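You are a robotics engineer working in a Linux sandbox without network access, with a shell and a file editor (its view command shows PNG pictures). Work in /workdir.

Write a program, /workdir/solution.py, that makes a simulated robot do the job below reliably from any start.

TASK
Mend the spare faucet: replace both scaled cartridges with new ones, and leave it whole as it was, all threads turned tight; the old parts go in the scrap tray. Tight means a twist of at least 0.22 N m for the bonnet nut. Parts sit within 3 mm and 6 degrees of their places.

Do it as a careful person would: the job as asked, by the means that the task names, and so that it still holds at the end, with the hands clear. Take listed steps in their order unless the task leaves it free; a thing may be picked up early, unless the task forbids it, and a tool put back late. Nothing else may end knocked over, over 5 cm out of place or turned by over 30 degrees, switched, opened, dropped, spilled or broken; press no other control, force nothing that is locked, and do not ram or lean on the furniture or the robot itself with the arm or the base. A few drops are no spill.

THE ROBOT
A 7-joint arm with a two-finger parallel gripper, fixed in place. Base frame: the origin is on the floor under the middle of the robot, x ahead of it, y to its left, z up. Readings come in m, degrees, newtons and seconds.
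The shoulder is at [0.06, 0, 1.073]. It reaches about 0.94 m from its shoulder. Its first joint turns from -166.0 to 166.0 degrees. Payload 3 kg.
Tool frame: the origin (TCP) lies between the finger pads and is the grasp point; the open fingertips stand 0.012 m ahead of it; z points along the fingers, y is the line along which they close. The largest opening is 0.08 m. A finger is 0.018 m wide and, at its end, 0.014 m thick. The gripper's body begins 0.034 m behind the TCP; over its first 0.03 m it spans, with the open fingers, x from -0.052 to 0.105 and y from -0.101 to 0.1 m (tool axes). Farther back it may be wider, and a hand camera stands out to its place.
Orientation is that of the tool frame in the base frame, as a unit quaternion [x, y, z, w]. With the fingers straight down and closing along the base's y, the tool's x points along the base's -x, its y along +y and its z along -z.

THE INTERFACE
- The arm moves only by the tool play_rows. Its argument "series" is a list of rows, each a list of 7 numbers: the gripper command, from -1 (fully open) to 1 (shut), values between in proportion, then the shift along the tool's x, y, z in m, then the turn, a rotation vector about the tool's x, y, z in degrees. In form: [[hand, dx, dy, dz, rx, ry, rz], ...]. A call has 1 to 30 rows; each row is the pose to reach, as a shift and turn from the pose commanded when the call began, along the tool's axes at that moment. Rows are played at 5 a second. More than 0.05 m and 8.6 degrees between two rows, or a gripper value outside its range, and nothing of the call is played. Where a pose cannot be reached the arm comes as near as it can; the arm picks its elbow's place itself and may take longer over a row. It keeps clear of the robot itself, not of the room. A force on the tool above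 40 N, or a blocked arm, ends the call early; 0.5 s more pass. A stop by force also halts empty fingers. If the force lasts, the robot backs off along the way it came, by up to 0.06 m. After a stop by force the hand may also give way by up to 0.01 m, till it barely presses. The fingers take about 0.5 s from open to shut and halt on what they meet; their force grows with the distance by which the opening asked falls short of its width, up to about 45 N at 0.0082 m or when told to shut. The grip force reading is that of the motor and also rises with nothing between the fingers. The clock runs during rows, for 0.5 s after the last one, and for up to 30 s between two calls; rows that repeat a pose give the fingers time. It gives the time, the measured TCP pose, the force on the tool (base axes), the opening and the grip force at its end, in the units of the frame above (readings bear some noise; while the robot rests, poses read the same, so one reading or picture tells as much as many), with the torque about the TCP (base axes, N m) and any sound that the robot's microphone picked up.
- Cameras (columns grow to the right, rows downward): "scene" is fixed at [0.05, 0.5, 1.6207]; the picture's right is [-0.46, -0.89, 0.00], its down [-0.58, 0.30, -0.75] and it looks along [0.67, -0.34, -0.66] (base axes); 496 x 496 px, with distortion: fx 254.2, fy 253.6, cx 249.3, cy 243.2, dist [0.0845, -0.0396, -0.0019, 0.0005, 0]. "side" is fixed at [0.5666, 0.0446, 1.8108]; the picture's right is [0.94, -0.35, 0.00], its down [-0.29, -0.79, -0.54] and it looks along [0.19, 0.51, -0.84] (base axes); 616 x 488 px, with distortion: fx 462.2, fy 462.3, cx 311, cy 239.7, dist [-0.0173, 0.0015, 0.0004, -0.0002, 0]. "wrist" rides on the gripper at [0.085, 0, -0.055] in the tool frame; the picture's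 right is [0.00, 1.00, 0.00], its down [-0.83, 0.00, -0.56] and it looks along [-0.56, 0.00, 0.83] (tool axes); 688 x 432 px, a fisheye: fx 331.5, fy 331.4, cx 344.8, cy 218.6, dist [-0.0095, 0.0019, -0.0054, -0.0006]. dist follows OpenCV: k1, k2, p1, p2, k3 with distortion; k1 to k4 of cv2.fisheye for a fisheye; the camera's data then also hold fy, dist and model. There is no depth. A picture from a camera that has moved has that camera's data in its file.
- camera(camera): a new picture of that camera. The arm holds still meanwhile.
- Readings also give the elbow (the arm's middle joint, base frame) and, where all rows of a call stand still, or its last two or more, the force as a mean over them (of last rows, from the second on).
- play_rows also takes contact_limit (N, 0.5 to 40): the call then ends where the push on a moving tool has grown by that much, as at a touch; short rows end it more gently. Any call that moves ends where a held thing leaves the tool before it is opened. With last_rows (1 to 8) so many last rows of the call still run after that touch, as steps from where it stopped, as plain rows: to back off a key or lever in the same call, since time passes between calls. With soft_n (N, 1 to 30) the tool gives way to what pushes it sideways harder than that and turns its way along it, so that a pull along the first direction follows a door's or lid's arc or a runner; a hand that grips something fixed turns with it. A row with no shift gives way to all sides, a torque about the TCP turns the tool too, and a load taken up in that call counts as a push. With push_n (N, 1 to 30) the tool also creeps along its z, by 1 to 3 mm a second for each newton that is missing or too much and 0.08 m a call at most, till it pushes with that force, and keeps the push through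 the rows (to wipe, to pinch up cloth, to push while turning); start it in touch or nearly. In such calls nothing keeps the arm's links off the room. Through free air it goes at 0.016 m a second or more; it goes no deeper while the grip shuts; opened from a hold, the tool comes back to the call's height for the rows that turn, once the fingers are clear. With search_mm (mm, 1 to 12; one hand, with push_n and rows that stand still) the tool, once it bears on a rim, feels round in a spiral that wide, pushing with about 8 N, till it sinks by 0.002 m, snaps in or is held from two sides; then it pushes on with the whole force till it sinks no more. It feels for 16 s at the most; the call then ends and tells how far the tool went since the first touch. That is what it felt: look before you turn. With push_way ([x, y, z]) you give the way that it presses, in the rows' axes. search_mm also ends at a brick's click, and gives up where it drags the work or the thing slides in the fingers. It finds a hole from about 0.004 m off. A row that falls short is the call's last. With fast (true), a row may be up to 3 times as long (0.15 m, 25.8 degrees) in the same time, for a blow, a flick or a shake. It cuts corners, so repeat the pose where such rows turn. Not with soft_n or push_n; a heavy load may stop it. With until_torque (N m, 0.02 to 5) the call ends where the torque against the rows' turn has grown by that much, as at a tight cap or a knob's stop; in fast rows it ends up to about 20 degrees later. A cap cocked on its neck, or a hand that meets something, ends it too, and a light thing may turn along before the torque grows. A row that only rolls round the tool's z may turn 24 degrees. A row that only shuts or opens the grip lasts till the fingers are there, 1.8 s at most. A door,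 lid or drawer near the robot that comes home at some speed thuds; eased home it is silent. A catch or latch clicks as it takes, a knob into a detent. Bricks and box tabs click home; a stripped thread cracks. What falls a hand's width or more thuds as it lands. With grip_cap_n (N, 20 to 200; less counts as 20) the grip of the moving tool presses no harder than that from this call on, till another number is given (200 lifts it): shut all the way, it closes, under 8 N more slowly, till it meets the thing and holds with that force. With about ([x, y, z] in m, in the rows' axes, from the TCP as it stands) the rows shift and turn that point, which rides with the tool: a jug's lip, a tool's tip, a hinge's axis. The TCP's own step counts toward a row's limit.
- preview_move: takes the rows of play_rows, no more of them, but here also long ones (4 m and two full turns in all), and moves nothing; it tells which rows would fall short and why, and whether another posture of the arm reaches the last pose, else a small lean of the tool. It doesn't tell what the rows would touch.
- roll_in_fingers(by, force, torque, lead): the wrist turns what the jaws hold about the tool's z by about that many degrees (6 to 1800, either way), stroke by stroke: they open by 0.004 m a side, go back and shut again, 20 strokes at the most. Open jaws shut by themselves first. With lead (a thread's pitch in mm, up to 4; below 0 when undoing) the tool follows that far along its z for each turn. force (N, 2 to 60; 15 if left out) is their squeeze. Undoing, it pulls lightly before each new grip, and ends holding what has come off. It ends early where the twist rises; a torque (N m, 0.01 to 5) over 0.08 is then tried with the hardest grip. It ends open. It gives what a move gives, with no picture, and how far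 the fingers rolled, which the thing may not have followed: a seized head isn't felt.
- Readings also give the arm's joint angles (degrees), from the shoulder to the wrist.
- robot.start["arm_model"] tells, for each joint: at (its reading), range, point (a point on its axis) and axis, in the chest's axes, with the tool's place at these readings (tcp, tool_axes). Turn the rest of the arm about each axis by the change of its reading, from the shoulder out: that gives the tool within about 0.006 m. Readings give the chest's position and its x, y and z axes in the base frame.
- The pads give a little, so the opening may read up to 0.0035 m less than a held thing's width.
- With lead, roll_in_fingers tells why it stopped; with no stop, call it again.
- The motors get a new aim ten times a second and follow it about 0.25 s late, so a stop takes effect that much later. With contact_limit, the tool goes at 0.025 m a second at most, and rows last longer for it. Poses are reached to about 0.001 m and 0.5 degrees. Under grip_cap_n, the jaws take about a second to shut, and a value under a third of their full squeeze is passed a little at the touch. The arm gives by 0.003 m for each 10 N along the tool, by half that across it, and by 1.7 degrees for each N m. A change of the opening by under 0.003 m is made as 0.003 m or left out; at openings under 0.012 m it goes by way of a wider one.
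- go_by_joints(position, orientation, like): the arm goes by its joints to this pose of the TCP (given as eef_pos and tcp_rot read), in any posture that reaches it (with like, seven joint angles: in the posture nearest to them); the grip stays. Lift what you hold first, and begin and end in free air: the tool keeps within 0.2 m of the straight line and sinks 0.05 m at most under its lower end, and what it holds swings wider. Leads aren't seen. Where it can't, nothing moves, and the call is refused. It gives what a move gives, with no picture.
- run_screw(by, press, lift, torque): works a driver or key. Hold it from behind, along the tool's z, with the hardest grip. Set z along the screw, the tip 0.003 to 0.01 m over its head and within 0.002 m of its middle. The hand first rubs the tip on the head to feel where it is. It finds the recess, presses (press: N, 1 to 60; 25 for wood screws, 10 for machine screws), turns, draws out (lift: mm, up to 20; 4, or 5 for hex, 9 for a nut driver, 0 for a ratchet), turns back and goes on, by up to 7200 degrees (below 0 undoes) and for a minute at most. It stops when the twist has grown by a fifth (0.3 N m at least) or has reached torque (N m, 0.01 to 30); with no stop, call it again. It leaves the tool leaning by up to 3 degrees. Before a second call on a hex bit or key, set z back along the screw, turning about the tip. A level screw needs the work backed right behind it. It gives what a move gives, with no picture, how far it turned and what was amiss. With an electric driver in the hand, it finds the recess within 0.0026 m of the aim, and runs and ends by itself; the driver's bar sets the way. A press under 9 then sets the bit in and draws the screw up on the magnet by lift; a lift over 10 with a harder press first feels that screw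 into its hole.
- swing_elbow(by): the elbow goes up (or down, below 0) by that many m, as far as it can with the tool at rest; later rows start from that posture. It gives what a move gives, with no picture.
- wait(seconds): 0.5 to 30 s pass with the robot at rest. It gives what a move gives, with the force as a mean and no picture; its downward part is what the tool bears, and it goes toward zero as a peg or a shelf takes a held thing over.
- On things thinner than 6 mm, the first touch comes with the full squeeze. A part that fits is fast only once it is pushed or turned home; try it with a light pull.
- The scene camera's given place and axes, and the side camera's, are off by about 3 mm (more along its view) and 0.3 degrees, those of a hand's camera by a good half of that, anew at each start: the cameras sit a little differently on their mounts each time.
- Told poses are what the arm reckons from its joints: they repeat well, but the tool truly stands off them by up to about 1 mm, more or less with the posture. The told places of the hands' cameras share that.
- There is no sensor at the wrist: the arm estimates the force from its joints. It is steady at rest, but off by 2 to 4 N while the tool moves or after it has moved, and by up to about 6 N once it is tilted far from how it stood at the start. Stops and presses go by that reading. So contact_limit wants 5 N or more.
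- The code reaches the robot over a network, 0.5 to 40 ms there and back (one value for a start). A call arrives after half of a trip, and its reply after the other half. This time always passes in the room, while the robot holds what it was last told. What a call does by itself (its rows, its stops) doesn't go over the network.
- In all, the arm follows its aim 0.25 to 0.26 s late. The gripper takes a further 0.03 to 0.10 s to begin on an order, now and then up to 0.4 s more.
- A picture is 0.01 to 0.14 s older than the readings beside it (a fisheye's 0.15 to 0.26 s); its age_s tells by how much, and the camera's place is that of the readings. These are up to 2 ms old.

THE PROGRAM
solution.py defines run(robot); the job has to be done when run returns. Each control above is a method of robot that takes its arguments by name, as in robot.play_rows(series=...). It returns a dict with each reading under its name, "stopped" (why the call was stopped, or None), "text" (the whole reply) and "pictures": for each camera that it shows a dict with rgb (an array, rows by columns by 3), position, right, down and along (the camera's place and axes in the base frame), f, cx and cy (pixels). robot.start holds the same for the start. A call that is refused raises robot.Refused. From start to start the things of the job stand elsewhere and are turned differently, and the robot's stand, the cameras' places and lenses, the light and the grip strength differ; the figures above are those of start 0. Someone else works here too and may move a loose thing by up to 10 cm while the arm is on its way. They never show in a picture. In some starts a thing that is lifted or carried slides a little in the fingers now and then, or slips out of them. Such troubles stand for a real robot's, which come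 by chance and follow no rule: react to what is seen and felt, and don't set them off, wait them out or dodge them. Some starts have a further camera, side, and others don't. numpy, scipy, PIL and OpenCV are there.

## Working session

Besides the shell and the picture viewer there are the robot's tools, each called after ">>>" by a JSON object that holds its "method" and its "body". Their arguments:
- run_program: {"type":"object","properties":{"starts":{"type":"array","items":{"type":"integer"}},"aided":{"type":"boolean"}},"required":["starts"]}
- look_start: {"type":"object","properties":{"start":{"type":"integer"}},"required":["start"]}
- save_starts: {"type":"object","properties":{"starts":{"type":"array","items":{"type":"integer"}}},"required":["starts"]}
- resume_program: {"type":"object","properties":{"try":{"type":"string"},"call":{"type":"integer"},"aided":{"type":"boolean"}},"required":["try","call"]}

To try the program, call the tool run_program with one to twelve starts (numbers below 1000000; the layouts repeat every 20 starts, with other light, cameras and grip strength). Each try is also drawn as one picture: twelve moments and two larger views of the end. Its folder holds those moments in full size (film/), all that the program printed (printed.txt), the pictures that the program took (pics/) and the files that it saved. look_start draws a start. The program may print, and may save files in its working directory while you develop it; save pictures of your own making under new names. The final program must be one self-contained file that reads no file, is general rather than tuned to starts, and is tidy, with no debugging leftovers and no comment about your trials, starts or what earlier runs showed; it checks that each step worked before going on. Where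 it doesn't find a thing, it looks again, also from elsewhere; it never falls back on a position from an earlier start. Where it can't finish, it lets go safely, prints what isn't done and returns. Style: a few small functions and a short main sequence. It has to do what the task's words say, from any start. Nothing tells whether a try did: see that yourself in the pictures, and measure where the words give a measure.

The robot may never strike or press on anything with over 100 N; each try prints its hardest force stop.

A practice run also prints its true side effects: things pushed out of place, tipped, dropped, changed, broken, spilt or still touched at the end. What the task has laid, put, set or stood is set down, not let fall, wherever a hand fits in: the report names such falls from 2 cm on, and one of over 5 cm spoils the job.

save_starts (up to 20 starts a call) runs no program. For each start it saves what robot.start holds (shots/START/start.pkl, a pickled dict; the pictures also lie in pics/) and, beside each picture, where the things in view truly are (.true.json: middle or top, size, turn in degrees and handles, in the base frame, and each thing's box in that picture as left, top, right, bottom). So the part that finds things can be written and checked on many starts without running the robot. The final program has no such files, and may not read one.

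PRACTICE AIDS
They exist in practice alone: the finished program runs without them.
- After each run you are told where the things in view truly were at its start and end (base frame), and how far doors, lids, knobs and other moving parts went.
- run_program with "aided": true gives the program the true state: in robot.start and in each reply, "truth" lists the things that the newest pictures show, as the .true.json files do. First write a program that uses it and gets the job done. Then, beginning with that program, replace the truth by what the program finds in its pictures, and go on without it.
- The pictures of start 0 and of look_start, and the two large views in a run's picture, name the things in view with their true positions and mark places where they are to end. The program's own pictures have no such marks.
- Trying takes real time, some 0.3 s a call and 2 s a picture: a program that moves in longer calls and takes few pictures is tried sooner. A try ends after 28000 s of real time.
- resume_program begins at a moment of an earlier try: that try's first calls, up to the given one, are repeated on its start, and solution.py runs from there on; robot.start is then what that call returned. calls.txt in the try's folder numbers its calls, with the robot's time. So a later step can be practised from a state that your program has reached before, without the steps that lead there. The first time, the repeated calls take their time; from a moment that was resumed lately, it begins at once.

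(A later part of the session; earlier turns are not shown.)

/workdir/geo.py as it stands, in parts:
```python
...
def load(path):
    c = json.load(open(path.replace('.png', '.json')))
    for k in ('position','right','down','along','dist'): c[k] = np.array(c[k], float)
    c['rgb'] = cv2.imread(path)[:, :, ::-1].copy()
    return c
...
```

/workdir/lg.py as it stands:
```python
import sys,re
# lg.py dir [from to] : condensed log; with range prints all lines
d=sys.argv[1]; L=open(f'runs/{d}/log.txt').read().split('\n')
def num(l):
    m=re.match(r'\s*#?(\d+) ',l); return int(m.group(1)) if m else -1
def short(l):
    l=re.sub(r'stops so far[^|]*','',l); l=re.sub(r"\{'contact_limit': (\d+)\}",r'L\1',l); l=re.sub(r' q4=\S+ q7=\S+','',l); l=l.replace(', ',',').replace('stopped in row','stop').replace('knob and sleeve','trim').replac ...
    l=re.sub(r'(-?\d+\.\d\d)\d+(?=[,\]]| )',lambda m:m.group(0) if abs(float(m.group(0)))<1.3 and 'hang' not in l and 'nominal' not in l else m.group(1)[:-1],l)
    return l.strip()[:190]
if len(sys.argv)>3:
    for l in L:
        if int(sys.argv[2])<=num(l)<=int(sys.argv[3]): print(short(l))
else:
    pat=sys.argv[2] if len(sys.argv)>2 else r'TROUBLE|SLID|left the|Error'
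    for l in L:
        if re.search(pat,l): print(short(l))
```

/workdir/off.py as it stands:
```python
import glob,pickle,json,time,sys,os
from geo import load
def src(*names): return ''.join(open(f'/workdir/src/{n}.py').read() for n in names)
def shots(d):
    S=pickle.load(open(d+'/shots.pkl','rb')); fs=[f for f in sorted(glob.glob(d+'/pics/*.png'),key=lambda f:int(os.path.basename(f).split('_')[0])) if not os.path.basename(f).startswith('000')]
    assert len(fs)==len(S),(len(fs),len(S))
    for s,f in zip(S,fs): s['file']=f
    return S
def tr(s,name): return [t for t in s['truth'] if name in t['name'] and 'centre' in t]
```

>>> {"method": "run_program", "body": {"starts": [506,508,510,511,512,513,514,515,516,517,518,519]}}

```text
start 506: the program ran to its end; ended at 805 s after 447 calls; force stops 0; side effects: none; picture: runs/053_start506/film.png
truly, at the start (base frame, m): spare faucet middle [0.535, 0.47, 0.919], turned -80.0 degrees; brass cartridge middle [0.667, 0.36, 0.894], turned 94.0 degrees; trim sleeve middle [0.551, 0.549, 0.928], turned -80.0 degrees; brass cartridge middle [0.607, 0.659, 0.9], turned -95.0 degrees; trim sleeve middle [0.576, 0.401, 0.928], turned -80.0 degrees; hot knob middle [0.551, 0.549, 0.968], turned -80.0 degrees; cold knob middle [0.576, 0.401, 0.968], turned -80.0 degrees; scrap tray top [0.555, 0.244, 0.864], turned -93.0 degrees
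truly, at the end (base frame, m): spare faucet middle [0.534, 0.471, 0.919], turned -81.0 degrees; brass cartridge middle [0.576, 0.401, 0.94], turned 94.0 degrees; trim sleeve middle [0.552, 0.549, 0.928], turned -81.0 degrees; brass cartridge middle [0.552, 0.55, 0.94], turned -54.0 degrees; trim sleeve middle [0.576, 0.402, 0.928], turned -81.0 degrees; hot knob middle [0.551, 0.55, 0.968], turned -80.0 degrees; cold knob middle [0.576, 0.402, 0.968], turned -82.0 degrees; scaled cartridge middle [0.555, 0.243, 0.898], turned -78.0 degrees; scaled cartridge middle [0.6, 0.236, 0.898], turned -84.0 degrees; scrap tray top [0.555, 0.244, 0.864], turned -93.0 degrees; scrap tray middle [0.555, 0.244, 0.872], turned -93.0 degrees; glass blending bowl middle [0.762, 0.372, 0.885], turned -90.0 degrees; vitamin tablet middle [0.726, 0.574, 0.867], turned -90.0 degrees; salt crock middle [0.768, 0.235, 0.898], turned -90.0 degrees; tablet press middle [0.8, 0.48, 0.886], turned -90.0 degrees; calcium tablet middle [0.754, 0.574, 0.867], turned -90.0 degrees
truly, parts that move: tablet press lever turns from 0 (shut) to 95 (open) degrees: 95 at the start, 95 to 95 on the way, 95 at the end; saturday morning lid turns from 0 (shut) to 110 (open) degrees: -0 at the start, -0 to -0 on the way, -0 at the end; top right bench drawer slides from 0 (shut) to 359 (open) mm: 0 at the start, 0 to 0 on the way, 0 at the end; friday morning lid turns from 0 (shut) to 110 (open) degrees: -0 at the start, -0 to -0 on the way, -0 at the end; thursday morning lid turns from 0 (shut) to 110 (open) degrees: -0 at the start, -0 to -0 on the way, -0 at the end; wednesday morning lid turns from 0 (shut) to 110 (open) degrees: -0 at the start, -0 to -0 on the way, -0 at the end
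Both cartridges are replaced.
cpu 40

start 508: the program ran to its end; ended at 1266 s after 673 calls; force stops 0; side effects: fc sleeve cold on the floor; fc knob cold broken; picture: runs/053_start508/film.png
truly, at the start (base frame, m): spare faucet middle [0.498, 0.506, 0.919], turned -107.0 degrees; brass cartridge middle [0.469, 0.694, 0.894], turned 10.0 degrees; trim sleeve middle [0.549, 0.569, 0.928], turned -107.0 degrees; brass cartridge middle [0.421, 0.735, 0.894], turned -73.0 degrees; trim sleeve middle [0.504, 0.426, 0.928], turned -107.0 degrees; hot knob middle [0.549, 0.569, 0.968], turned -107.0 degrees; cold knob middle [0.504, 0.426, 0.968], turned -107.0 degrees; scrap tray top [0.529, 0.273, 0.864], turned -93.0 degrees; scrap tray middle [0.529, 0.273, 0.872], turned -93.0 degrees
truly, at the end (base frame, m): spare faucet middle [0.495, 0.504, 0.919], turned -109.0 degrees; brass cartridge middle [0.548, 0.566, 0.94], turned 6.0 degrees; trim sleeve middle [0.548, 0.566, 0.928], turned -110.0 degrees; brass cartridge middle [0.499, 0.424, 0.94], turned -76.0 degrees; trim sleeve middle [0.141, 0.483, 0.024], turned -133.0 degrees; hot knob middle [0.548, 0.566, 0.968], turned -110.0 degrees; bonnet nut middle [0.499, 0.424, 0.931], turned -119.0 degrees; cold knob middle [7.059, -15.902, -60.012], turned -88.0 degrees; scaled cartridge middle [0.527, 0.256, 0.898], turned -111.0 degrees; scaled cartridge middle [0.488, 0.274, 0.898], turned -129.0 degrees; scrap tray top [0.529, 0.273, 0.864], turned -93.0 degrees; scrap tray middle [0.529, 0.273, 0.872], turned -93.0 degrees; glass blending bowl middle [0.712, 0.422, 0.885], turned -90.0 degrees; salt crock middle [0.718, 0.285, 0.898], turned -90.0 degrees; vitamin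 tablet middle [0.676, 0.624, 0.867], turned -90.0 degrees; top right bench drawer middle [0.566, 0.496, 0.714], slid to 0.0 (shut 0.0, open 0.359)
truly, parts that move: tablet press lever turns from 0 (shut) to 95 (open) degrees: 95 at the start, 95 to 95 on the way, 95 at the end; saturday morning lid turns from 0 (shut) to 110 (open) degrees: -0 at the start, -0 to -0 on the way, -0 at the end; top right bench drawer slides from 0 (shut) to 359 (open) mm: 0 at the start, 0 to 0 on the way, 0 at the end; friday morning lid turns from 0 (shut) to 110 (open) degrees: -0 at the start, -0 to -0 on the way, -0 at the end; thursday morning lid turns from 0 (shut) to 110 (open) degrees: -0 at the start, -0 to -0 on the way, -0 at the end; wednesday morning lid turns from 0 (shut) to 110 (open) degrees: -0 at the start, -0 to -0 on the way, -0 at the end
Trouble with the cold knob and sleeve: the part slipped out of the fingers.
Trouble with the sleeve: the sleeve is not where it should be.
Trouble with the sleeve: the fingers missed the sleeve.
Trouble with the sleeve: the fingers missed the sleeve.
Trouble with the sleeve: the fingers missed the sleeve.
Trouble with the sleeve: the sleeve is not where it should be.
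Trouble with the sleeve: the fingers missed the sleeve.
Not mended: the cold side, because the sleeve could not be dealt with.
cpu 345

start 510: the program ran to its end; ended at 753 s after 424 calls; force stops 0; side effects: none; picture: runs/053_start510/film.png
truly, at the start (base frame, m): spare faucet middle [0.563, 0.466, 0.919], turned -93.0 degrees; brass cartridge middle [0.705, 0.362, 0.894], turned -147.0 degrees; trim sleeve middle [0.597, 0.539, 0.928], turned -93.0 degrees; brass cartridge middle [0.683, 0.527, 0.894], turned -95.0 degrees; trim sleeve middle [0.589, 0.389, 0.928], turned -93.0 degrees; hot knob middle [0.598, 0.539, 0.968], turned -93.0 degrees; cold knob middle [0.589, 0.389, 0.968], turned -93.0 degrees; scrap tray top [0.651, 0.235, 0.864], turned -97.0 degrees
truly, at the end (base frame, m): spare faucet middle [0.563, 0.466, 0.919], turned -93.0 degrees; brass cartridge middle [0.588, 0.389, 0.94], turned -147.0 degrees; trim sleeve middle [0.598, 0.538, 0.928], turned -98.0 degrees; brass cartridge middle [0.597, 0.539, 0.94], turned -99.0 degrees; trim sleeve middle [0.589, 0.39, 0.928], turned -92.0 degrees; hot knob middle [0.597, 0.539, 0.968], turned -95.0 degrees; cold knob middle [0.588, 0.389, 0.968], turned -89.0 degrees; scaled cartridge middle [0.66, 0.234, 0.898], turned -90.0 degrees; scaled cartridge middle [0.615, 0.22, 0.898], turned -117.0 degrees; scrap tray top [0.651, 0.235, 0.864], turned -97.0 degrees; scrap tray middle [0.651, 0.235, 0.872], turned -97.0 degrees; glass blending bowl middle [0.812, 0.372, 0.885], turned -90.0 degrees; salt crock middle [0.818, 0.235, 0.898], turned -90.0 degrees; vitamin tablet middle [0.776, 0.574, 0.867], turned -90.0 degrees; cartridge holder middle [0.655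, 0.645, 0.871], turned -90.0 degrees; tablet press middle [0.85, 0.48, 0.886], turned -90.0 degrees
truly, parts that move: top right bench drawer slides from 0 (shut) to 359 (open) mm: 0 at the start, 0 to 0 on the way, 0 at the end; saturday morning lid turns from 0 (shut) to 110 (open) degrees: -0 at the start, -0 to -0 on the way, -0 at the end; friday morning lid turns from 0 (shut) to 110 (open) degrees: -0 at the start, -0 to -0 on the way, -0 at the end; tablet press lever turns from 0 (shut) to 95 (open) degrees: 95 at the start, 95 to 95 on the way, 95 at the end
Both cartridges are replaced.
cpu 42

start 511: the program ran to its end; ended at 819 s after 463 calls; force stops 0; side effects: none; picture: runs/053_start511/film.png
truly, at the start (base frame, m): spare faucet middle [0.593, 0.445, 0.919], turned -94.0 degrees; brass cartridge middle [0.53, 0.648, 0.894], turned -114.0 degrees; trim sleeve middle [0.628, 0.518, 0.928], turned -94.0 degrees; brass cartridge middle [0.694, 0.66, 0.9], turned -111.0 degrees; trim sleeve middle [0.618, 0.368, 0.928], turned -94.0 degrees; hot knob middle [0.628, 0.518, 0.968], turned -94.0 degrees; cold knob middle [0.618, 0.368, 0.968], turned -94.0 degrees; scrap tray top [0.574, 0.223, 0.864], turned -89.0 degrees; scrap tray middle [0.574, 0.223, 0.872], turned -89.0 degrees
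truly, at the end (base frame, m): spare faucet middle [0.593, 0.444, 0.919], turned -94.0 degrees; brass cartridge middle [0.617, 0.367, 0.94], turned -116.0 degrees; trim sleeve middle [0.628, 0.518, 0.928], turned -94.0 degrees; brass cartridge middle [0.628, 0.517, 0.94], turned -110.0 degrees; trim sleeve middle [0.617, 0.367, 0.928], turned -92.0 degrees; hot knob middle [0.627, 0.517, 0.968], turned -94.0 degrees; cold knob middle [0.617, 0.368, 0.968], turned -93.0 degrees; scaled cartridge middle [0.577, 0.219, 0.898], turned -93.0 degrees; scaled cartridge middle [0.54, 0.198, 0.898], turned -111.0 degrees; scrap tray top [0.574, 0.223, 0.864], turned -89.0 degrees; scrap tray middle [0.574, 0.223, 0.872], turned -89.0 degrees; glass blending bowl middle [0.812, 0.372, 0.885], turned -90.0 degrees; salt crock middle [0.818, 0.235, 0.898], turned -90.0 degrees; tablet press middle [0.85, 0.48, 0.886], turned -90.0 degrees; calcium tablet middle [0.804, 0.574, 0.867], turned -90.0 degrees; tablet press lever middle [0.943, 0.48, 1.017], turned to 95.0 degrees (shut 0.0, open 95.0)
truly, parts that move: tablet press lever turns from 0 (shut) to 95 (open) degrees: 95 at the start, 95 to 95 on the way, 95 at the end; top right bench drawer slides from 0 (shut) to 359 (open) mm: 0 at the start, 0 to 0 on the way, 0 at the end; saturday morning lid turns from 0 (shut) to 110 (open) degrees: -0 at the start, -0 to -0 on the way, -0 at the end; friday morning lid turns from 0 (shut) to 110 (open) degrees: -0 at the start, -0 to -0 on the way, -0 at the end; thursday morning lid turns from 0 (shut) to 110 (open) degrees: -0 at the start, -0 to -0 on the way, -0 at the end
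Both cartridges are replaced.
cpu 44

start 512: the program ran to its end; ended at 876 s after 511 calls; force stops 1, the hardest at 40 N; side effects: none; picture: runs/053_start512/film.png
truly, at the start (base frame, m): spare faucet middle [0.433, 0.504, 0.919], turned -84.0 degrees; brass cartridge middle [0.498, 0.692, 0.9], turned -96.0 degrees; trim sleeve middle [0.454, 0.582, 0.928], turned -84.0 degrees; brass cartridge middle [0.57, 0.381, 0.894], turned -172.0 degrees; trim sleeve middle [0.471, 0.433, 0.928], turned -84.0 degrees; hot knob middle [0.454, 0.582, 0.968], turned -84.0 degrees; cold knob middle [0.471, 0.433, 0.968], turned -84.0 degrees; scrap tray top [0.436, 0.29, 0.864], turned -98.0 degrees; scrap tray middle [0.436, 0.29, 0.872], turned -98.0 degrees; salt crock middle [0.668, 0.285, 0.898], turned -90.0 degrees; glass blending bowl middle [0.662, 0.422, 0.885], turned -90.0 degrees
truly, at the end (base frame, m): spare faucet middle [0.432, 0.504, 0.919], turned -84.0 degrees; brass cartridge middle [0.453, 0.583, 0.94], turned -97.0 degrees; trim sleeve middle [0.453, 0.583, 0.928], turned -81.0 degrees; brass cartridge middle [0.47, 0.433, 0.94], turned -175.0 degrees; trim sleeve middle [0.471, 0.434, 0.928], turned -85.0 degrees; hot knob middle [0.454, 0.582, 0.968], turned -83.0 degrees; cold knob middle [0.47, 0.433, 0.968], turned -83.0 degrees; scaled cartridge middle [0.442, 0.288, 0.898], turned -83.0 degrees; scaled cartridge middle [0.404, 0.273, 0.898], turned -107.0 degrees; scrap tray top [0.436, 0.29, 0.864], turned -98.0 degrees; scrap tray middle [0.436, 0.29, 0.872], turned -98.0 degrees; glass blending bowl middle [0.662, 0.422, 0.885], turned -90.0 degrees; salt crock middle [0.668, 0.285, 0.898], turned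 -90.0 degrees; vitamin tablet middle [0.626, 0.624, 0.867], turned -90.0 degrees; tablet press middle [0.702, 0.532, 0.886], turned -91.0 degrees; cartridge holder middle [0.525, 0.689, 0.871], turned -95.0 degrees
truly, parts that move: saturday morning lid turns from 0 (shut) to 110 (open) degrees: -0 at the start, -0 to -0 on the way, -0 at the end; friday morning lid turns from 0 (shut) to 110 (open) degrees: -0 at the start, -0 to -0 on the way, -0 at the end; tablet press lever turns from 0 (shut) to 95 (open) degrees: 95 at the start, 95 to 95 on the way, 95 at the end; top right bench drawer slides from 0 (shut) to 359 (open) mm: 0 at the start, 0 to 0 on the way, 0 at the end
Trouble with the new cartridge: the new cartridge has slid in the fingers.
Trouble with the bonnet nut: the fingers did not get down to the bonnet nut.
Both cartridges are replaced.
cpu 89

start 513: the program ran to its end; ended at 874 s after 483 calls; force stops 1, the hardest at 40 N; side effects: none; picture: runs/053_start513/film.png
truly, at the start (base frame, m): spare faucet middle [0.596, 0.455, 0.919], turned -77.0 degrees; brass cartridge middle [0.631, 0.695, 0.9], turned -98.0 degrees; trim sleeve middle [0.608, 0.534, 0.928], turned -77.0 degrees; brass cartridge middle [0.572, 0.649, 0.894], turned 2.0 degrees; trim sleeve middle [0.643, 0.388, 0.928], turned -77.0 degrees; hot knob middle [0.608, 0.534, 0.968], turned -77.0 degrees; cold knob middle [0.643, 0.388, 0.968], turned -77.0 degrees; scrap tray top [0.596, 0.243, 0.864], turned -91.0 degrees; scrap tray middle [0.596, 0.243, 0.872], turned -91.0 degrees
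truly, at the end (base frame, m): spare faucet middle [0.596, 0.454, 0.919], turned -77.0 degrees; brass cartridge middle [0.608, 0.534, 0.94], turned -62.0 degrees; trim sleeve middle [0.607, 0.534, 0.928], turned -77.0 degrees; brass cartridge middle [0.642, 0.388, 0.94], turned -1.0 degrees; trim sleeve middle [0.643, 0.389, 0.928], turned -76.0 degrees; hot knob middle [0.608, 0.534, 0.968], turned -77.0 degrees; cold knob middle [0.642, 0.388, 0.968], turned -76.0 degrees; scaled cartridge middle [0.6, 0.242, 0.898], turned -77.0 degrees; scaled cartridge middle [0.555, 0.227, 0.898], turned -81.0 degrees; scrap tray top [0.596, 0.243, 0.864], turned -91.0 degrees; scrap tray middle [0.596, 0.243, 0.872], turned -91.0 degrees; glass blending bowl middle [0.812, 0.372, 0.885], turned -90.0 degrees; salt crock middle [0.818, 0.235, 0.898], turned -90.0 degrees; vitamin tablet middle [0.776, 0.574, 0.867], turned -90.0 degrees; tablet press middle [0.85, 0.48, 0.886], turned -90.0 degrees; tablet press lever middle [0.943, 0.48, 1.017], turned to 95.0 degrees (shut 0.0, open 95.0)
truly, parts that move: tablet press lever turns from 0 (shut) to 95 (open) degrees: 95 at the start, 95 to 95 on the way, 95 at the end; top right bench drawer slides from 0 (shut) to 359 (open) mm: 0 at the start, 0 to 0 on the way, 0 at the end; saturday morning lid turns from 0 (shut) to 110 (open) degrees: -0 at the start, -0 to -0 on the way, -0 at the end; friday morning lid turns from 0 (shut) to 110 (open) degrees: -0 at the start, -0 to -0 on the way, -0 at the end; thursday morning lid turns from 0 (shut) to 110 (open) degrees: -0 at the start, -0 to -0 on the way, -0 at the end; wednesday morning lid turns from 0 (shut) to 110 (open) degrees: -0 at the start, -0 to -0 on the way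, -0 at the end; tuesday morning lid turns from 0 (shut) to 110 (open) degrees: -0 at the start, -0 to -0 on the way, -0 at the end
Both cartridges are replaced.
cpu 43

start 514: the program ran to its end; ended at 823 s after 477 calls; force stops 0; side effects: none; picture: runs/053_start514/film.png
truly, at the start (base frame, m): spare faucet middle [0.565, 0.457, 0.919], turned -73.0 degrees; brass cartridge middle [0.494, 0.672, 0.894], turned -77.0 degrees; trim sleeve middle [0.572, 0.537, 0.928], turned -73.0 degrees; brass cartridge middle [0.679, 0.653, 0.894], turned -16.0 degrees; trim sleeve middle [0.616, 0.394, 0.928], turned -73.0 degrees; hot knob middle [0.572, 0.537, 0.968], turned -73.0 degrees; cold knob middle [0.616, 0.394, 0.968], turned -73.0 degrees; scrap tray top [0.565, 0.233, 0.864], turned -94.0 degrees
truly, at the end (base frame, m): spare faucet middle [0.565, 0.457, 0.919], turned -73.0 degrees; brass cartridge middle [0.615, 0.394, 0.94], turned -79.0 degrees; trim sleeve middle [0.571, 0.538, 0.928], turned -74.0 degrees; brass cartridge middle [0.571, 0.537, 0.94], turned -7.0 degrees; trim sleeve middle [0.616, 0.394, 0.928], turned -69.0 degrees; hot knob middle [0.571, 0.537, 0.968], turned -77.0 degrees; cold knob middle [0.615, 0.394, 0.968], turned -67.0 degrees; scaled cartridge middle [0.569, 0.226, 0.898], turned -71.0 degrees; scaled cartridge middle [0.524, 0.249, 0.898], turned -65.0 degrees; scrap tray top [0.565, 0.233, 0.864], turned -94.0 degrees; glass blending bowl middle [0.762, 0.372, 0.885], turned -90.0 degrees; scrap tray middle [0.565, 0.233, 0.872], turned -94.0 degrees; salt crock middle [0.768, 0.235, 0.898], turned -90.0 degrees; tablet press middle [0.8, 0.48, 0.886], turned -90.0 degrees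; vitamin tablet middle [0.726, 0.574, 0.867], turned -90.0 degrees; tablet press lever middle [0.893, 0.48, 1.017], turned to 95.0 degrees (shut 0.0, open 95.0)
truly, parts that move: tablet press lever turns from 0 (shut) to 95 (open) degrees: 95 at the start, 95 to 95 on the way, 95 at the end; makeup mirror head turns from 0 (shut) to 35 (open) degrees: -0 at the start, -0 to -0 on the way, -0 at the end; saturday morning lid turns from 0 (shut) to 110 (open) degrees: -0 at the start, -0 to -0 on the way, -0 at the end; friday morning lid turns from 0 (shut) to 110 (open) degrees: -0 at the start, -0 to -0 on the way, -0 at the end; top right bench drawer slides from 0 (shut) to 359 (open) mm: 0 at the start, 0 to 0 on the way, 0 at the end; thursday morning lid turns from 0 (shut) to 110 (open) degrees: -0 at the start, -0 to -0 on the way, -0 at the end; wednesday morning lid turns from 0 (shut) to 110 (open) degrees: -0 at the start, -0 to -0 on the way, -0 at the end
Both cartridges are replaced.
cpu 40

start 515: the program ran to its end; ended at 792 s after 464 calls; force stops 0; side effects: calcium tablet was pushed out of place; tablet dish was pushed out of place; calcium tablet was pushed out of place; calcium tablet was pushed out of place; picture: runs/053_start515/film.png
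truly, at the start (base frame, m): spare faucet middle [0.562, 0.344, 0.919], turned -90.0 degrees; brass cartridge middle [0.517, 0.544, 0.894], turned 34.0 degrees; trim sleeve middle [0.592, 0.419, 0.928], turned -90.0 degrees; brass cartridge middle [0.466, 0.582, 0.894], turned -33.0 degrees; trim sleeve middle [0.591, 0.269, 0.928], turned -90.0 degrees; hot knob middle [0.592, 0.419, 0.968], turned -90.0 degrees; cold knob middle [0.591, 0.269, 0.968], turned -90.0 degrees; scrap tray top [0.517, 0.126, 0.864], turned -84.0 degrees
truly, at the end (base frame, m): spare faucet middle [0.562, 0.344, 0.919], turned -91.0 degrees; brass cartridge middle [0.593, 0.419, 0.94], turned 35.0 degrees; trim sleeve middle [0.594, 0.42, 0.928], turned -91.0 degrees; brass cartridge middle [0.591, 0.268, 0.94], turned -32.0 degrees; trim sleeve middle [0.592, 0.269, 0.928], turned -89.0 degrees; hot knob middle [0.593, 0.419, 0.968], turned -90.0 degrees; cold knob middle [0.591, 0.269, 0.968], turned -90.0 degrees; scaled cartridge middle [0.525, 0.123, 0.898], turned -89.0 degrees; scaled cartridge middle [0.488, 0.1, 0.898], turned -109.0 degrees; scrap tray top [0.517, 0.126, 0.864], turned -84.0 degrees; calcium tablet middle [0.681, 0.358, 0.896], turned 171.0 degrees; tablet dish middle [0.672, 0.38, 0.9], turned -142.0 degrees; vitamin tablet middle [0.692, 0.366, 0.893], turned -164.0 degrees; calcium tablet middle [0.703, 0.376, 0.89], turned 178.0 degrees; calcium tablet middle [0.718, 0.381, 0.891], turned -134.0 degrees; vitamin tablet middle [0.711, 0.39, 0.888], turned 155.0 degrees
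truly, parts that move: tablet press lever turns from 0 (shut) to 95 (open) degrees: 95 at the start, 95 to 95 on the way, 95 at the end; saturday morning lid turns from 0 (shut) to 110 (open) degrees: -0 at the start, -0 to -0 on the way, -0 at the end; friday morning lid turns from 0 (shut) to 110 (open) degrees: -0 at the start, -0 to -0 on the way, -0 at the end; top right bench drawer slides from 0 (shut) to 359 (open) mm: 0 at the start, 0 to 0 on the way, 0 at the end; thursday morning lid turns from 0 (shut) to 110 (open) degrees: -0 at the start, -0 to -0 on the way, -0 at the end; wednesday morning lid turns from 0 (shut) to 110 (open) degrees: -0 at the start, -0 to -0 on the way, -0 at the end
Both cartridges are replaced.
cpu 40

start 516: the program ran to its end; ended at 774 s after 432 calls; force stops 0; side effects: none; picture: runs/053_start516/film.png
truly, at the start (base frame, m): spare faucet middle [0.568, 0.462, 0.919], turned -102.0 degrees; brass cartridge middle [0.596, 0.647, 0.9], turned -78.0 degrees; trim sleeve middle [0.613, 0.529, 0.928], turned -102.0 degrees; brass cartridge middle [0.468, 0.678, 0.894], turned -6.0 degrees; trim sleeve middle [0.582, 0.382, 0.928], turned -102.0 degrees; hot knob middle [0.613, 0.529, 0.968], turned -102.0 degrees; cold knob middle [0.582, 0.382, 0.968], turned -102.0 degrees; scrap tray top [0.566, 0.238, 0.864], turned -90.0 degrees; scrap tray middle [0.566, 0.238, 0.872], turned -90.0 degrees; salt crock middle [0.768, 0.235, 0.898], turned -90.0 degrees
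truly, at the end (base frame, m): spare faucet middle [0.568, 0.462, 0.919], turned -102.0 degrees; brass cartridge middle [0.613, 0.53, 0.94], turned -46.0 degrees; trim sleeve middle [0.612, 0.53, 0.928], turned -104.0 degrees; brass cartridge middle [0.583, 0.383, 0.94], turned -6.0 degrees; trim sleeve middle [0.583, 0.383, 0.928], turned -101.0 degrees; hot knob middle [0.612, 0.529, 0.968], turned -102.0 degrees; cold knob middle [0.582, 0.382, 0.968], turned -101.0 degrees; scaled cartridge middle [0.57, 0.235, 0.898], turned -101.0 degrees; scaled cartridge middle [0.532, 0.221, 0.898], turned -103.0 degrees; scrap tray top [0.566, 0.238, 0.864], turned -90.0 degrees; scrap tray middle [0.566, 0.238, 0.872], turned -90.0 degrees; glass blending bowl middle [0.762, 0.372, 0.885], turned -90.0 degrees; salt crock middle [0.768, 0.235, 0.898], turned -90.0 degrees; vitamin tablet middle [0.726, 0.574, 0.867], turned -90.0 degrees; tablet press middle [0.8, 0.48, 0.886], turned -90.0 degrees; calcium tablet middle [0.754, 0.574, 0.867], turned -90.0 degrees
truly, parts that move: tablet press lever turns from 0 (shut) to 95 (open) degrees: 95 at the start, 95 to 95 on the way, 95 at the end; saturday morning lid turns from 0 (shut) to 110 (open) degrees: -0 at the start, -0 to -0 on the way, -0 at the end; friday morning lid turns from 0 (shut) to 110 (open) degrees: -0 at the start, -0 to -0 on the way, -0 at the end; top right bench drawer slides from 0 (shut) to 359 (open) mm: 0 at the start, 0 to 0 on the way, 0 at the end; thursday morning lid turns from 0 (shut) to 110 (open) degrees: -0 at the start, -0 to -0 on the way, -0 at the end; wednesday morning lid turns from 0 (shut) to 110 (open) degrees: -0 at the start, -0 to -0 on the way, -0 at the end
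Both cartridges are replaced.
cpu 40

start 517: the program ran to its end; ended at 743 s after 433 calls; force stops 0; side effects: none; picture: runs/053_start517/film.png
truly, at the start (base frame, m): spare faucet middle [0.523, 0.46, 0.919], turned -92.0 degrees; brass cartridge middle [0.526, 0.644, 0.9], turned -105.0 degrees; trim sleeve middle [0.555, 0.534, 0.928], turned -92.0 degrees; brass cartridge middle [0.654, 0.339, 0.894], turned 147.0 degrees; trim sleeve middle [0.551, 0.384, 0.928], turned -92.0 degrees; hot knob middle [0.555, 0.534, 0.968], turned -92.0 degrees; cold knob middle [0.551, 0.384, 0.968], turned -92.0 degrees; scrap tray top [0.608, 0.229, 0.864], turned -86.0 degrees; scrap tray middle [0.608, 0.229, 0.872], turned -86.0 degrees
truly, at the end (base frame, m): spare faucet middle [0.524, 0.46, 0.919], turned -92.0 degrees; brass cartridge middle [0.556, 0.535, 0.94], turned -48.0 degrees; trim sleeve middle [0.556, 0.535, 0.928], turned -90.0 degrees; brass cartridge middle [0.551, 0.385, 0.94], turned 148.0 degrees; trim sleeve middle [0.551, 0.386, 0.928], turned -89.0 degrees; hot knob middle [0.556, 0.534, 0.968], turned -91.0 degrees; cold knob middle [0.551, 0.384, 0.968], turned -91.0 degrees; scaled cartridge middle [0.615, 0.228, 0.898], turned -91.0 degrees; scaled cartridge middle [0.57, 0.206, 0.898], turned -101.0 degrees; scrap tray top [0.608, 0.229, 0.864], turned -86.0 degrees; scrap tray middle [0.608, 0.229, 0.872], turned -86.0 degrees; glass blending bowl middle [0.762, 0.372, 0.885], turned -90.0 degrees; salt crock middle [0.768, 0.235, 0.898], turned -90.0 degrees; cartridge holder middle [0.553, 0.637, 0.871], turned -105.0 degrees; vitamin tablet middle [0.726, 0.574, 0.867], turned -90.0 degrees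; tablet press middle [0.8, 0.48, 0.886], turned -90.0 degrees
truly, parts that move: saturday morning lid turns from 0 (shut) to 110 (open) degrees: -0 at the start, -0 to -0 on the way, -0 at the end; friday morning lid turns from 0 (shut) to 110 (open) degrees: -0 at the start, -0 to -0 on the way, -0 at the end; top right bench drawer slides from 0 (shut) to 359 (open) mm: 0 at the start, 0 to 0 on the way, 0 at the end; tablet press lever turns from 0 (shut) to 95 (open) degrees: 95 at the start, 95 to 95 on the way, 95 at the end; thursday morning lid turns from 0 (shut) to 110 (open) degrees: -0 at the start, -0 to -0 on the way, -0 at the end
Both cartridges are replaced.
cpu 43

start 518: the program ran to its end; ended at 795 s after 446 calls; force stops 0; side effects: none; picture: runs/053_start518/film.png
truly, at the start (base frame, m): spare faucet middle [0.475, 0.342, 0.919], turned -91.0 degrees; brass cartridge middle [0.44, 0.527, 0.894], turned 126.0 degrees; trim sleeve middle [0.506, 0.417, 0.928], turned -91.0 degrees; brass cartridge middle [0.623, 0.443, 0.894], turned -165.0 degrees; trim sleeve middle [0.503, 0.267, 0.928], turned -91.0 degrees; hot knob middle [0.506, 0.417, 0.968], turned -91.0 degrees; cold knob middle [0.503, 0.267, 0.968], turned -91.0 degrees; scrap tray top [0.47, 0.13, 0.864], turned -80.0 degrees; cartridge holder middle [0.555, 0.545, 0.871], turned -90.0 degrees
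truly, at the end (base frame, m): spare faucet middle [0.475, 0.342, 0.919], turned -92.0 degrees; brass cartridge middle [0.503, 0.266, 0.94], turned 125.0 degrees; trim sleeve middle [0.507, 0.416, 0.928], turned -96.0 degrees; brass cartridge middle [0.507, 0.416, 0.94], turned -166.0 degrees; trim sleeve middle [0.503, 0.266, 0.928], turned -90.0 degrees; hot knob middle [0.507, 0.416, 0.968], turned -95.0 degrees; cold knob middle [0.503, 0.266, 0.968], turned -91.0 degrees; scaled cartridge middle [0.473, 0.129, 0.898], turned -90.0 degrees; scaled cartridge middle [0.442, 0.1, 0.898], turned -114.0 degrees; scrap tray top [0.47, 0.13, 0.864], turned -80.0 degrees; scrap tray middle [0.47, 0.13, 0.872], turned -80.0 degrees; glass blending bowl middle [0.712, 0.272, 0.885], turned -90.0 degrees; salt crock middle [0.718, 0.135, 0.898], turned -90.0 degrees; tablet press middle [0.75, 0.38, 0.886], turned -90.0 degrees; cartridge holder middle [0.555, 0.545, 0.871], turned -90.0 degrees; tablet press lever middle [0.843, 0.38, 1.017], turned to 95.0 degrees (shut 0.0, open 95.0)
truly, parts that move: saturday morning lid turns from 0 (shut) to 110 (open) degrees: -0 at the start, -0 to -0 on the way, -0 at the end; friday morning lid turns from 0 (shut) to 110 (open) degrees: -0 at the start, -0 to -0 on the way, -0 at the end; top right bench drawer slides from 0 (shut) to 359 (open) mm: 0 at the start, 0 to 0 on the way, 0 at the end; tablet press lever turns from 0 (shut) to 95 (open) degrees: 95 at the start, 95 to 95 on the way, 95 at the end; thursday morning lid turns from 0 (shut) to 110 (open) degrees: -0 at the start, -0 to -0 on the way, -0 at the end
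Both cartridges are replaced.
cpu 42

start 519: the program ran to its end; ended at 909 s after 514 calls; force stops 1, the hardest at 40 N; side effects: none; picture: runs/053_start519/film.png
truly, at the start (base frame, m): spare faucet middle [0.456, 0.489, 0.919], turned -90.0 degrees; brass cartridge middle [0.59, 0.61, 0.894], turned 154.0 degrees; trim sleeve middle [0.486, 0.563, 0.928], turned -90.0 degrees; brass cartridge middle [0.535, 0.643, 0.894], turned 95.0 degrees; trim sleeve middle [0.485, 0.413, 0.928], turned -90.0 degrees; hot knob middle [0.486, 0.563, 0.968], turned -90.0 degrees; cold knob middle [0.485, 0.413, 0.968], turned -90.0 degrees; scrap tray top [0.474, 0.269, 0.864], turned -92.0 degrees; scrap tray middle [0.474, 0.269, 0.872], turned -92.0 degrees; salt crock middle [0.718, 0.285, 0.898], turned -90.0 degrees; glass blending bowl middle [0.712, 0.422, 0.885], turned -90.0 degrees
truly, at the end (base frame, m): spare faucet middle [0.457, 0.489, 0.919], turned -91.0 degrees; brass cartridge middle [0.485, 0.414, 0.94], turned 127.0 degrees; trim sleeve middle [0.488, 0.564, 0.928], turned -89.0 degrees; brass cartridge middle [0.487, 0.564, 0.94], turned 93.0 degrees; trim sleeve middle [0.485, 0.413, 0.928], turned -89.0 degrees; hot knob middle [0.487, 0.564, 0.968], turned -90.0 degrees; cold knob middle [0.486, 0.414, 0.968], turned -89.0 degrees; scaled cartridge middle [0.48, 0.265, 0.898], turned -89.0 degrees; scaled cartridge middle [0.435, 0.25, 0.898], turned -109.0 degrees; scrap tray top [0.474, 0.269, 0.864], turned -92.0 degrees; scrap tray middle [0.474, 0.269, 0.872], turned -92.0 degrees; glass blending bowl middle [0.712, 0.422, 0.885], turned -90.0 degrees; salt crock middle [0.718, 0.285, 0.898],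 turned -90.0 degrees; vitamin tablet middle [0.676, 0.624, 0.867], turned -90.0 degrees; cartridge holder middle [0.555, 0.695, 0.871], turned -90.0 degrees; tablet press middle [0.75, 0.53, 0.886], turned -90.0 degrees
truly, parts that move: saturday morning lid turns from 0 (shut) to 110 (open) degrees: -0 at the start, -0 to -0 on the way, -0 at the end; top right bench drawer slides from 0 (shut) to 359 (open) mm: 0 at the start, 0 to 0 on the way, 0 at the end; friday morning lid turns from 0 (shut) to 110 (open) degrees: -0 at the start, -0 to -0 on the way, -0 at the end
Trouble with the new cartridge: the new cartridge is not home.
Both cartridges are replaced.
cpu 66
```

```bash
cd /workdir && cp -r src src_053 && for s in 512 513 519; do echo == $s; python3 lg.py 053_start$s 'TROUBLE|above|force on|40 N' | cut -c1-330 | head -6; done; echo == 508; python3 lg.py 053_start508 'TROUBLE|left the' | cut -c1-250 | head -4; echo == 515; python3 lg.py 053_start515 'spot|hazard|grip new' | cut -c1-150
```

```text
== 512
#135 [224] TROUBLE offer new the new has slid in the fingers
#204 [335] TROUBLE grasp bonnet nut the fingers did not get down to the bonnet nut
320 [541.9] set cold trim n=6 L5 p=[0.3669,0.3997,0.9076] yaw=61.8 lean=-0.1 F=[0.3,0.5,-0.6] Mz=-0.07 w=0.0472 gf=33.6 stop 4: the force on the tool passed its limit at 40 N (the readings a
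== 513
414 [734.5] grasp bonnet nut n=5 L8 p=[0.7457,0.4148,0.8886] yaw=154.5 lean=0.2 F=[0.2,0.3,0.9] Mz=-0.25 w=0.0474 gf=0.1 stop 5: the force on the tool passed its limit at 40 N (the readings 
== 519
247 [435.8] set cold trim n=6 L5 p=[0.6075,0.4604,0.9071] yaw=19.1 lean=-0.2 F=[-0.2,1.0,0.2] Mz=-0.11 w=0.0464 gf=36.6 stop 4: the force on the tool passed its limit at 40 N (the readings a
#358 [632] TROUBLE push the new is not home
== 508
441 [780.0] offer cold trim n=22  p=[0.3766,0.3098,0.9627] yaw=44.0 lean=0.1 F=[-0.3,-0.1,1.5] Mz=0.03 w=0.0 gf=26.3 stop 16: the held thing left the tool; the commanded pose is now the meas
#441 [780] TROUBLE offer cold trim the part slipped out of the fingers
#477 [856] TROUBLE grasp sleeve the sleeve is not where it should be
#517 [941] TROUBLE grasp sleeve the fingers missed the sleeve
== 515
#41 [60] spot hot trim [0.48,0.475,0.86,38.1,-0.0708] room 4 t0
#93 [156] spot bonnet nut [0.6825,0.4975,0.86,92.2,-0.1439] room 5 t0
#114 [190] spot scaled [0.525,0.1225,0.864,35.0,0.035] room 5 t0
#117 [201] spot scaled [0.525,0.1225,0.864,35.0,0.035] room 5 t0
#125 [211] grip new [0.5182,0.543,0.917,49.8,0.0] 5 part [0.5182,0.543,0.86,0.0,0.0]
#257 [431] spot cold trim [0.4875,0.25,0.86,51.4,0.1567] room 5 t0
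#308 [526] spot bonnet nut [0.69,0.3175,0.86,143.6,-0.1592] room 4 t0
#308 [526] hazard 0.1457
#331 [565] spot scaled [0.4875,0.1,0.864,56.8,0.5055] room 5 t0
#333 [570] spot scaled [0.4875,0.1,0.864,57.2,0.5055] room 5 t0
#341 [580] grip new [0.4668,0.5817,0.917,55.0,-20.0] 5 part [0.4668,0.5817,0.86,0.0,0.0]
#381 [646] hazard 0.1317
```

View /workdir/runs/053_start515/film.png

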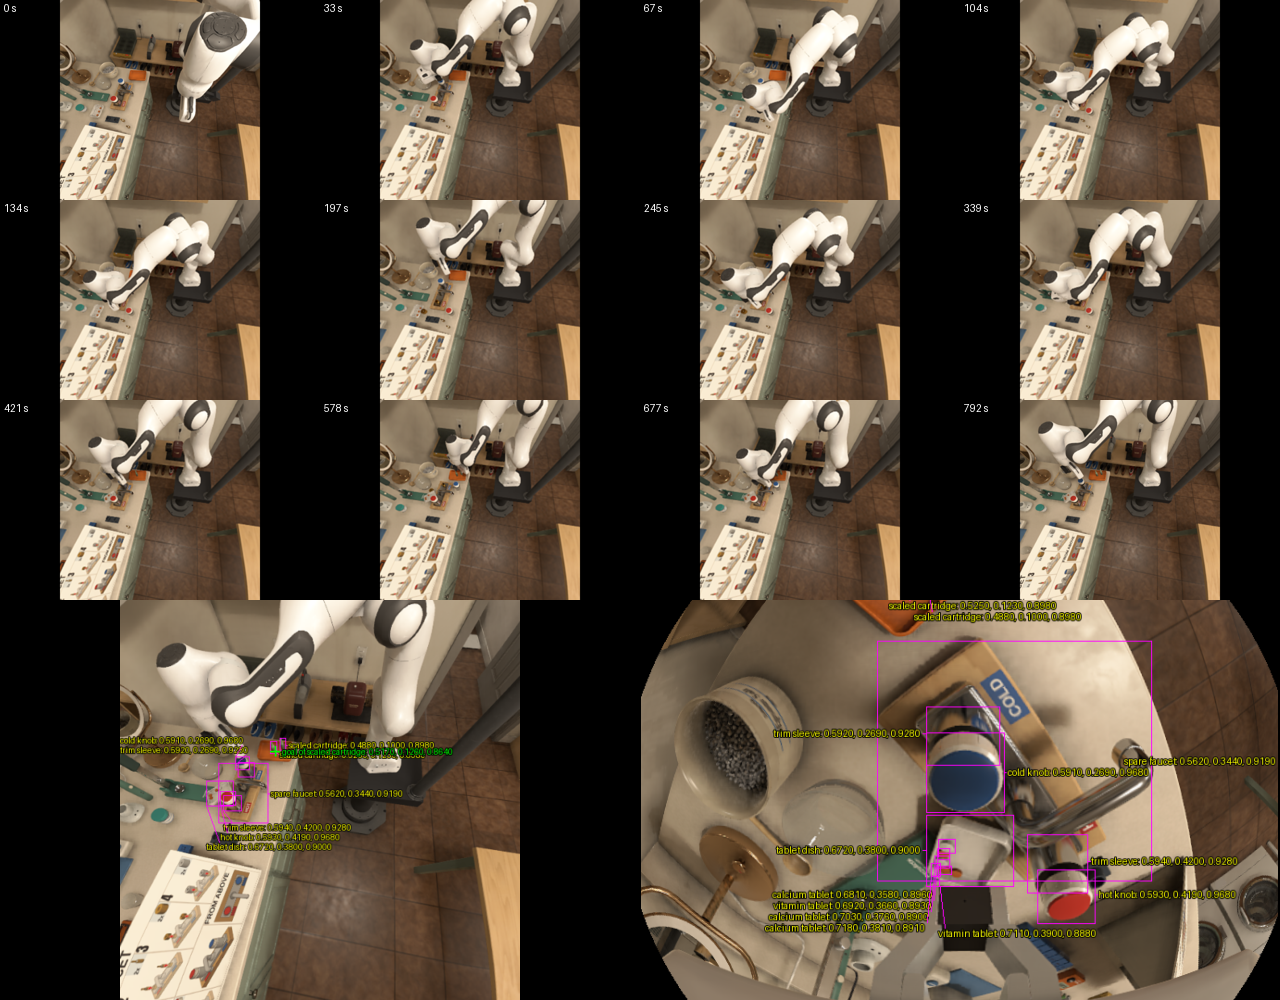

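```bash
cd /workdir && cat t40.py; cat kit.py | head -70; python3 - <<'EOF'
import pickle
s=pickle.load(open('/workdir/runs/053_start515/shots.pkl','rb'))
print([(x['call'],x['tag'][:12]) for x in s])
EOF
```

```text
from kit import *
ims=[]
for a in sys.argv[1:]:
    d,c=a.split(':')
    for s,v in views_of(d):
        if s['call']==int(c): ims.append(cv2.putText(np.ascontiguousarray(v.rgb[:,:,::-1]),a,(3,14),0,.5,(0,255,255),1))
sheet(ims,2)
from off import *
import re
exec(src('a_head','b_vision','c_arm','d_stereo','e_chart','f_bench','g_survey','h_fitter','i_main'))
from zoom import sheet
np.set_printoptions(suppress=True,linewidth=200,precision=3)
class SPY: tag=''
LOG=[]; LOUD=[False]
def say(*a):
    l=' '.join(str(np.round(x,3)) if isinstance(x,(np.ndarray,float,np.floating)) else str(x) for x in a); LOG.append(l)
    if LOUD[0]: print('   ',l)
terr=lambda *a:''; true=lambda n:[]
def bench(f):
    K=pickle.load(open(f,'rb')); b=Bench.__new__(Bench); feet=K['feet']; b.floor=feet[0,2]-KNOB.seat*MM
    b.parts=[Part(shape, np.r_[foot[:2], b.floor + shape.seat * MM]) for foot, trim in zip(feet, TRIMS) for shape in (BOSS, OLD, NUT, trim)]
    b.valves=[p for p in b.parts if p.shape is BOSS]
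    away = depth_inside(relief(b.bars(b.parts)) == 0)
    b.around = (away < 0.3) & (np.linalg.norm(PLACES - SHOULDER[:2], axis=2) < 0.96)
    b.clutter=K['clutter'].astype(np.float32); b.bare=K['bare']; b.tray=K['tray']; b.parts+=[Part(NEW,f) for f in K['new']]
    b.panel=Panel.__new__(Panel); b.panel.__dict__=K['panel']; b.K=K
    i=int(re.findall(r'(\d+)(?:/keep)?\.pkl',f)[0])%20
    if not re.search(r'runs/0(4[2-9]|[5-9])',f): b.clutter=np.maximum(b.clutter,relief([Part(GLASS_BOWL,np.r_[pickle.load(open('v/bowls.pkl','rb'))[i],b.floor]).bar]))
    return b
def views_of(d,pat=None):
    K=pickle.load(open(f'runs/{d}/keep.pkl','rb'))
    return [(s,View(load(s['file']),K['mount'])) for s in shots('runs/'+d) if s['camera']=='wrist' and (pat is None or re.search(pat,s['tag']))]
def draw(b,pts=None):
    h=b.heights(b.parts)-b.floor
    im=cv2.applyColorMap(np.uint8(np.clip(h/0.15,0,1)*255),cv2.COLORMAP_TURBO); im[(h<=0)]=(40,40,40); im[b.bare&(h<=0)]=(110,110,110)
    if b.tray is not None: im[b.tray&(h<0.03)]=(0,140,255)
    p=b.panel
    for u in np.linspace(0,p.LENGTH,30):
        for a in (0,0.2):
            i,j=cells(p.corner+u*p.up+a*p.across); im[i,j]=255
    if pts is not None:
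        i,j=cells(pts); im[i,j]=(255,0,255)
    c=np.mean([v.foot for v in b.valves],0); i,j=cells(c)
    im=np.pad(im,((150,150),(150,150),(0,0)))[i+30:i+260,j:j+300][::-1,::-1]
    return cv2.resize(im,None,fx=2.5,fy=2.5,interpolation=cv2.INTER_NEAREST)
def zoom(v,c,shape=None,pose=None,half=0.03,size=350,txt=''):
    a=unit(c-v.eye); r=unit(np.cross(a,UP)); dn=np.cross(a,r); u=np.linspace(-half,half,size); P=c+u[None,:,None]*r+u[:,None,None]*dn
    im=cv2.remap(np.float32(v.rgb[:,:,::-1]),v.project(P).astype(np.float32),None,cv2.INTER_CUBIC); im=(255*(im.clip(0,255)/255.)**0.7).astype(np.uint8).copy()
    if shape is not None:
        px,_,seen=outline(shape,v,np.array(pose,float)[None]); R=v.rays(px[0][seen[0]]); Q=v.eye+R*(((c-v.eye)@a)/(R@a))[:,None]-c
        for x,y in zip(Q@r,Q@dn): cv2.circle(im,(int((x+half)/2/half*size),int((y+half)/2/half*size)),1,(0,255,0),-1)
    cv2.putText(im,txt,(3,14),0,.5,(0,255,255),1)
    return im
[(3, ''), (5, ''), (7, ''), (9, ''), (11, ''), (13, ''), (15, ''), (17, ''), (20, ''), (22, ''), (24, ''), (26, ''), (34, 'grasp hot kn'), (41, 'lift hot kno'), (43, 'set hot knob'), (48, 'set hot knob'), (51, 'grasp bonnet'), (93, 'lift bonnet '), (96, 'set bonnet n'), (101, 'set bonnet n'), (104, 'grasp scaled'), (114, 'lift scaled '), (117, 'tray'), (119, 'set scaled c'), (125, 'set scaled c'), (129, 'grasp new ca'), (136, 'lift new car'), (138, 'offer new ca'), (158, 'grasp bonnet'), (165, 'lift bonnet '), (167, 'offer bonnet'), (228, 'grasp hot kn'), (234, 'lift hot kno'), (236, 'offer hot kn'), (250, 'grasp cold k'), (257, 'lift cold kn'), (260, 'set cold kno'), (266, 'set cold kno'), (269, 'grasp bonnet'), (308, 'lift bonnet '), (310, 'set bonnet n'), (316, 'set bonnet n'), (319, 'grasp scaled'), (331, 'lift scaled '), (333, 'tray'),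 (335, 'set scaled c'), (341, 'set scaled c'), (345, 'grasp new ca'), (351, 'lift new car'), (354, 'offer new ca'), (374, 'grasp bonnet'), (381, 'lift bonnet '), (383, 'offer bonnet'), (444, 'grasp cold k'), (450, 'lift cold kn'), (452, 'offer cold k')]
```

```bash
cd /workdir && python3 t40.py 053_start515:9 053_start515:96 053_start515:101 053_start515:158 053_start515:165 053_start515:167; python3 lg.py 053_start515 93 103 | cut -c1-170;  python3 lg.py 053_start515 156 168 | cut -c1-170
```

```text
#93 [156] nominal [0.4,-0.0,12.1] -0.1
#93 [156] hang bonnet nut [0.0,-0.3,0.6] 0.9029
#93 [156] spot bonnet nut [0.6825,0.4975,0.86,92.2,-0.1439] room 5 t0
94 [162.6] set bonnet nut n=22  p=[0.6827,0.4986,0.9186] yaw=92.6 lean=-0.1 F=[0.5,-0.2,-2.0] Mz=-0.28 w=0.0351 gf=33.8
95 [163.7] set bonnet nut n=3  p=[0.6827,0.4978,0.9183] yaw=92.1 lean=-0.1 F=[-0.3,0.2,-2.4] Mz=-0.2 w=0.0351 gf=33.8
#96 [164] nominal [0.4,0.0,12.1] -0.1
#96 [164] hang bonnet nut [-0.0,-0.3,0.25] 0.8918
97 [164.9] set bonnet nut n=2 L12 p=[0.6826,0.4976,0.9066] yaw=92.1 lean=-0.1 F=[-0.4,0.6,0.2] Mz=-0.04 w=0.0351 gf=33.6
98 [167.2] set bonnet nut n=6 L5 p=[0.6833,0.4983,0.8881] yaw=92.1 lean=-0.1 F=[-1.1,0.2,1.4] Mz=0.12 w=0.0351 gf=33.8 stop 5: TOUCH
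#98 [167] gap [0.8167,0.3743,2.5]
99 [167.9] set bonnet nut n=1  p=[0.6822,0.4984,0.8879] yaw=92.1 lean=-0.1 F=[-0.1,1.7,0.5] Mz=0.1 w=0.0481 gf=0.0
100 [169.0] set bonnet nut n=3  p=[0.6826,0.4981,0.9145] yaw=92.1 lean=-0.7 F=[0.6,1.1,-1.1] Mz=-0.02 w=0.0481 gf=0.1
#101 [169] see bonnet nut [0.6854,0.4983,0.86,92.1,0.0] moved [2.8,0.75] match 0.7653
#101 [169] grip scaled [0.592,0.4194,0.963,35.2,0.0] 2 part [0.592,0.4194,0.906,0.0,0.0]
102 [170.0] grasp scaled n=1  p=[0.6826,0.4981,0.9146] yaw=92.1 lean=-0.7 F=[0.3,1.0,-1.3] Mz=-0.01 w=0.0211 gf=0.1
103 [174.3] grasp scaled n=17  p=[0.5919,0.4194,1.0031] yaw=35.5 lean=0.0 F=[0.2,1.2,-2.5] Mz=-0.12 w=0.0211 gf=0.1
156 [259.9] grasp bonnet nut n=1  p=[0.5915,0.4185,1.0021] yaw=50.2 lean=0.4 F=[-0.5,-1.5,-1.7] Mz=0.03 w=0.0475 gf=0.1
157 [262.1] grasp bonnet nut n=7  p=[0.6864,0.4984,0.9151] yaw=92.3 lean=0.0 F=[-0.9,-0.2,-1.9] Mz=0.02 w=0.0475 gf=0.0
#158 [262] see bonnet nut [0.6863,0.4972,0.86,92.1,0.0] moved [0.875,-1.0625] match 0.9441
159 [263.4] grasp bonnet nut n=2 L12 p=[0.6856,0.4967,0.9072] yaw=91.8 lean=0.1 F=[-1.8,-0.4,-1.8] Mz=-0.09 w=0.0475 gf=0.1
160 [264.3] grasp bonnet nut n=2 L12 p=[0.6864,0.498,0.9072] yaw=92.3 lean=0.1 F=[-1.7,1.7,-1.1] Mz=-0.06 w=0.0475 gf=0.1
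161 [266.3] grasp bonnet nut n=5 L8 p=[0.6863,0.4969,0.8863] yaw=92.3 lean=0.1 F=[-0.9,-0.2,-0.5] Mz=0.08 w=0.0475 gf=0.0
162 [271.8] grasp bonnet nut n=1  p=[0.6864,0.4969,0.8865] yaw=91.9 lean=0.1 F=[0.7,1.3,-1.8] Mz=0.05 w=0.0387 gf=33.8
163 [273.0] lift bonnet nut n=2 L35 p=[0.686,0.4965,0.8971] yaw=91.9 lean=0.2 F=[-0.2,-0.5,-3.2] Mz=0.07 w=0.0387 gf=34.1
164 [274.1] lift bonnet nut n=3  p=[0.6854,0.496,0.9183] yaw=91.9 lean=0.2 F=[-2.3,0.5,-2.0] Mz=-0.01 w=0.0387 gf=33.8
#165 [274] nominal [-0.3,0.0,13.0] 0.0
#165 [274] hang bonnet nut [1.5,-2.0,0.1] 0.8204
166 [279.1] offer bonnet nut n=20  p=[0.5932,0.4189,1.0294] yaw=107.0 lean=-0.4 F=[0.1,1.6,-1.5] Mz=-0.05 w=0.0384 gf=33.7
#167 [279] nominal [-0.3,-0.0,13.0] 0.0
#167 [279] hang bonnet nut [1.8,-1.25,1.0] 0.6277
#167 [279] see valve body [0.5918,0.4188,0.906,0.0,0.0] moved [0.125,0.25] match 0.5294
168 [280.3] offer bonnet nut n=2 L12 p=[0.5915,0.4178,1.0176] yaw=107.5 lean=0.2 F=[-0.4,1.7,-2.5] Mz=0.0 w=0.0384 gf=34.0
```

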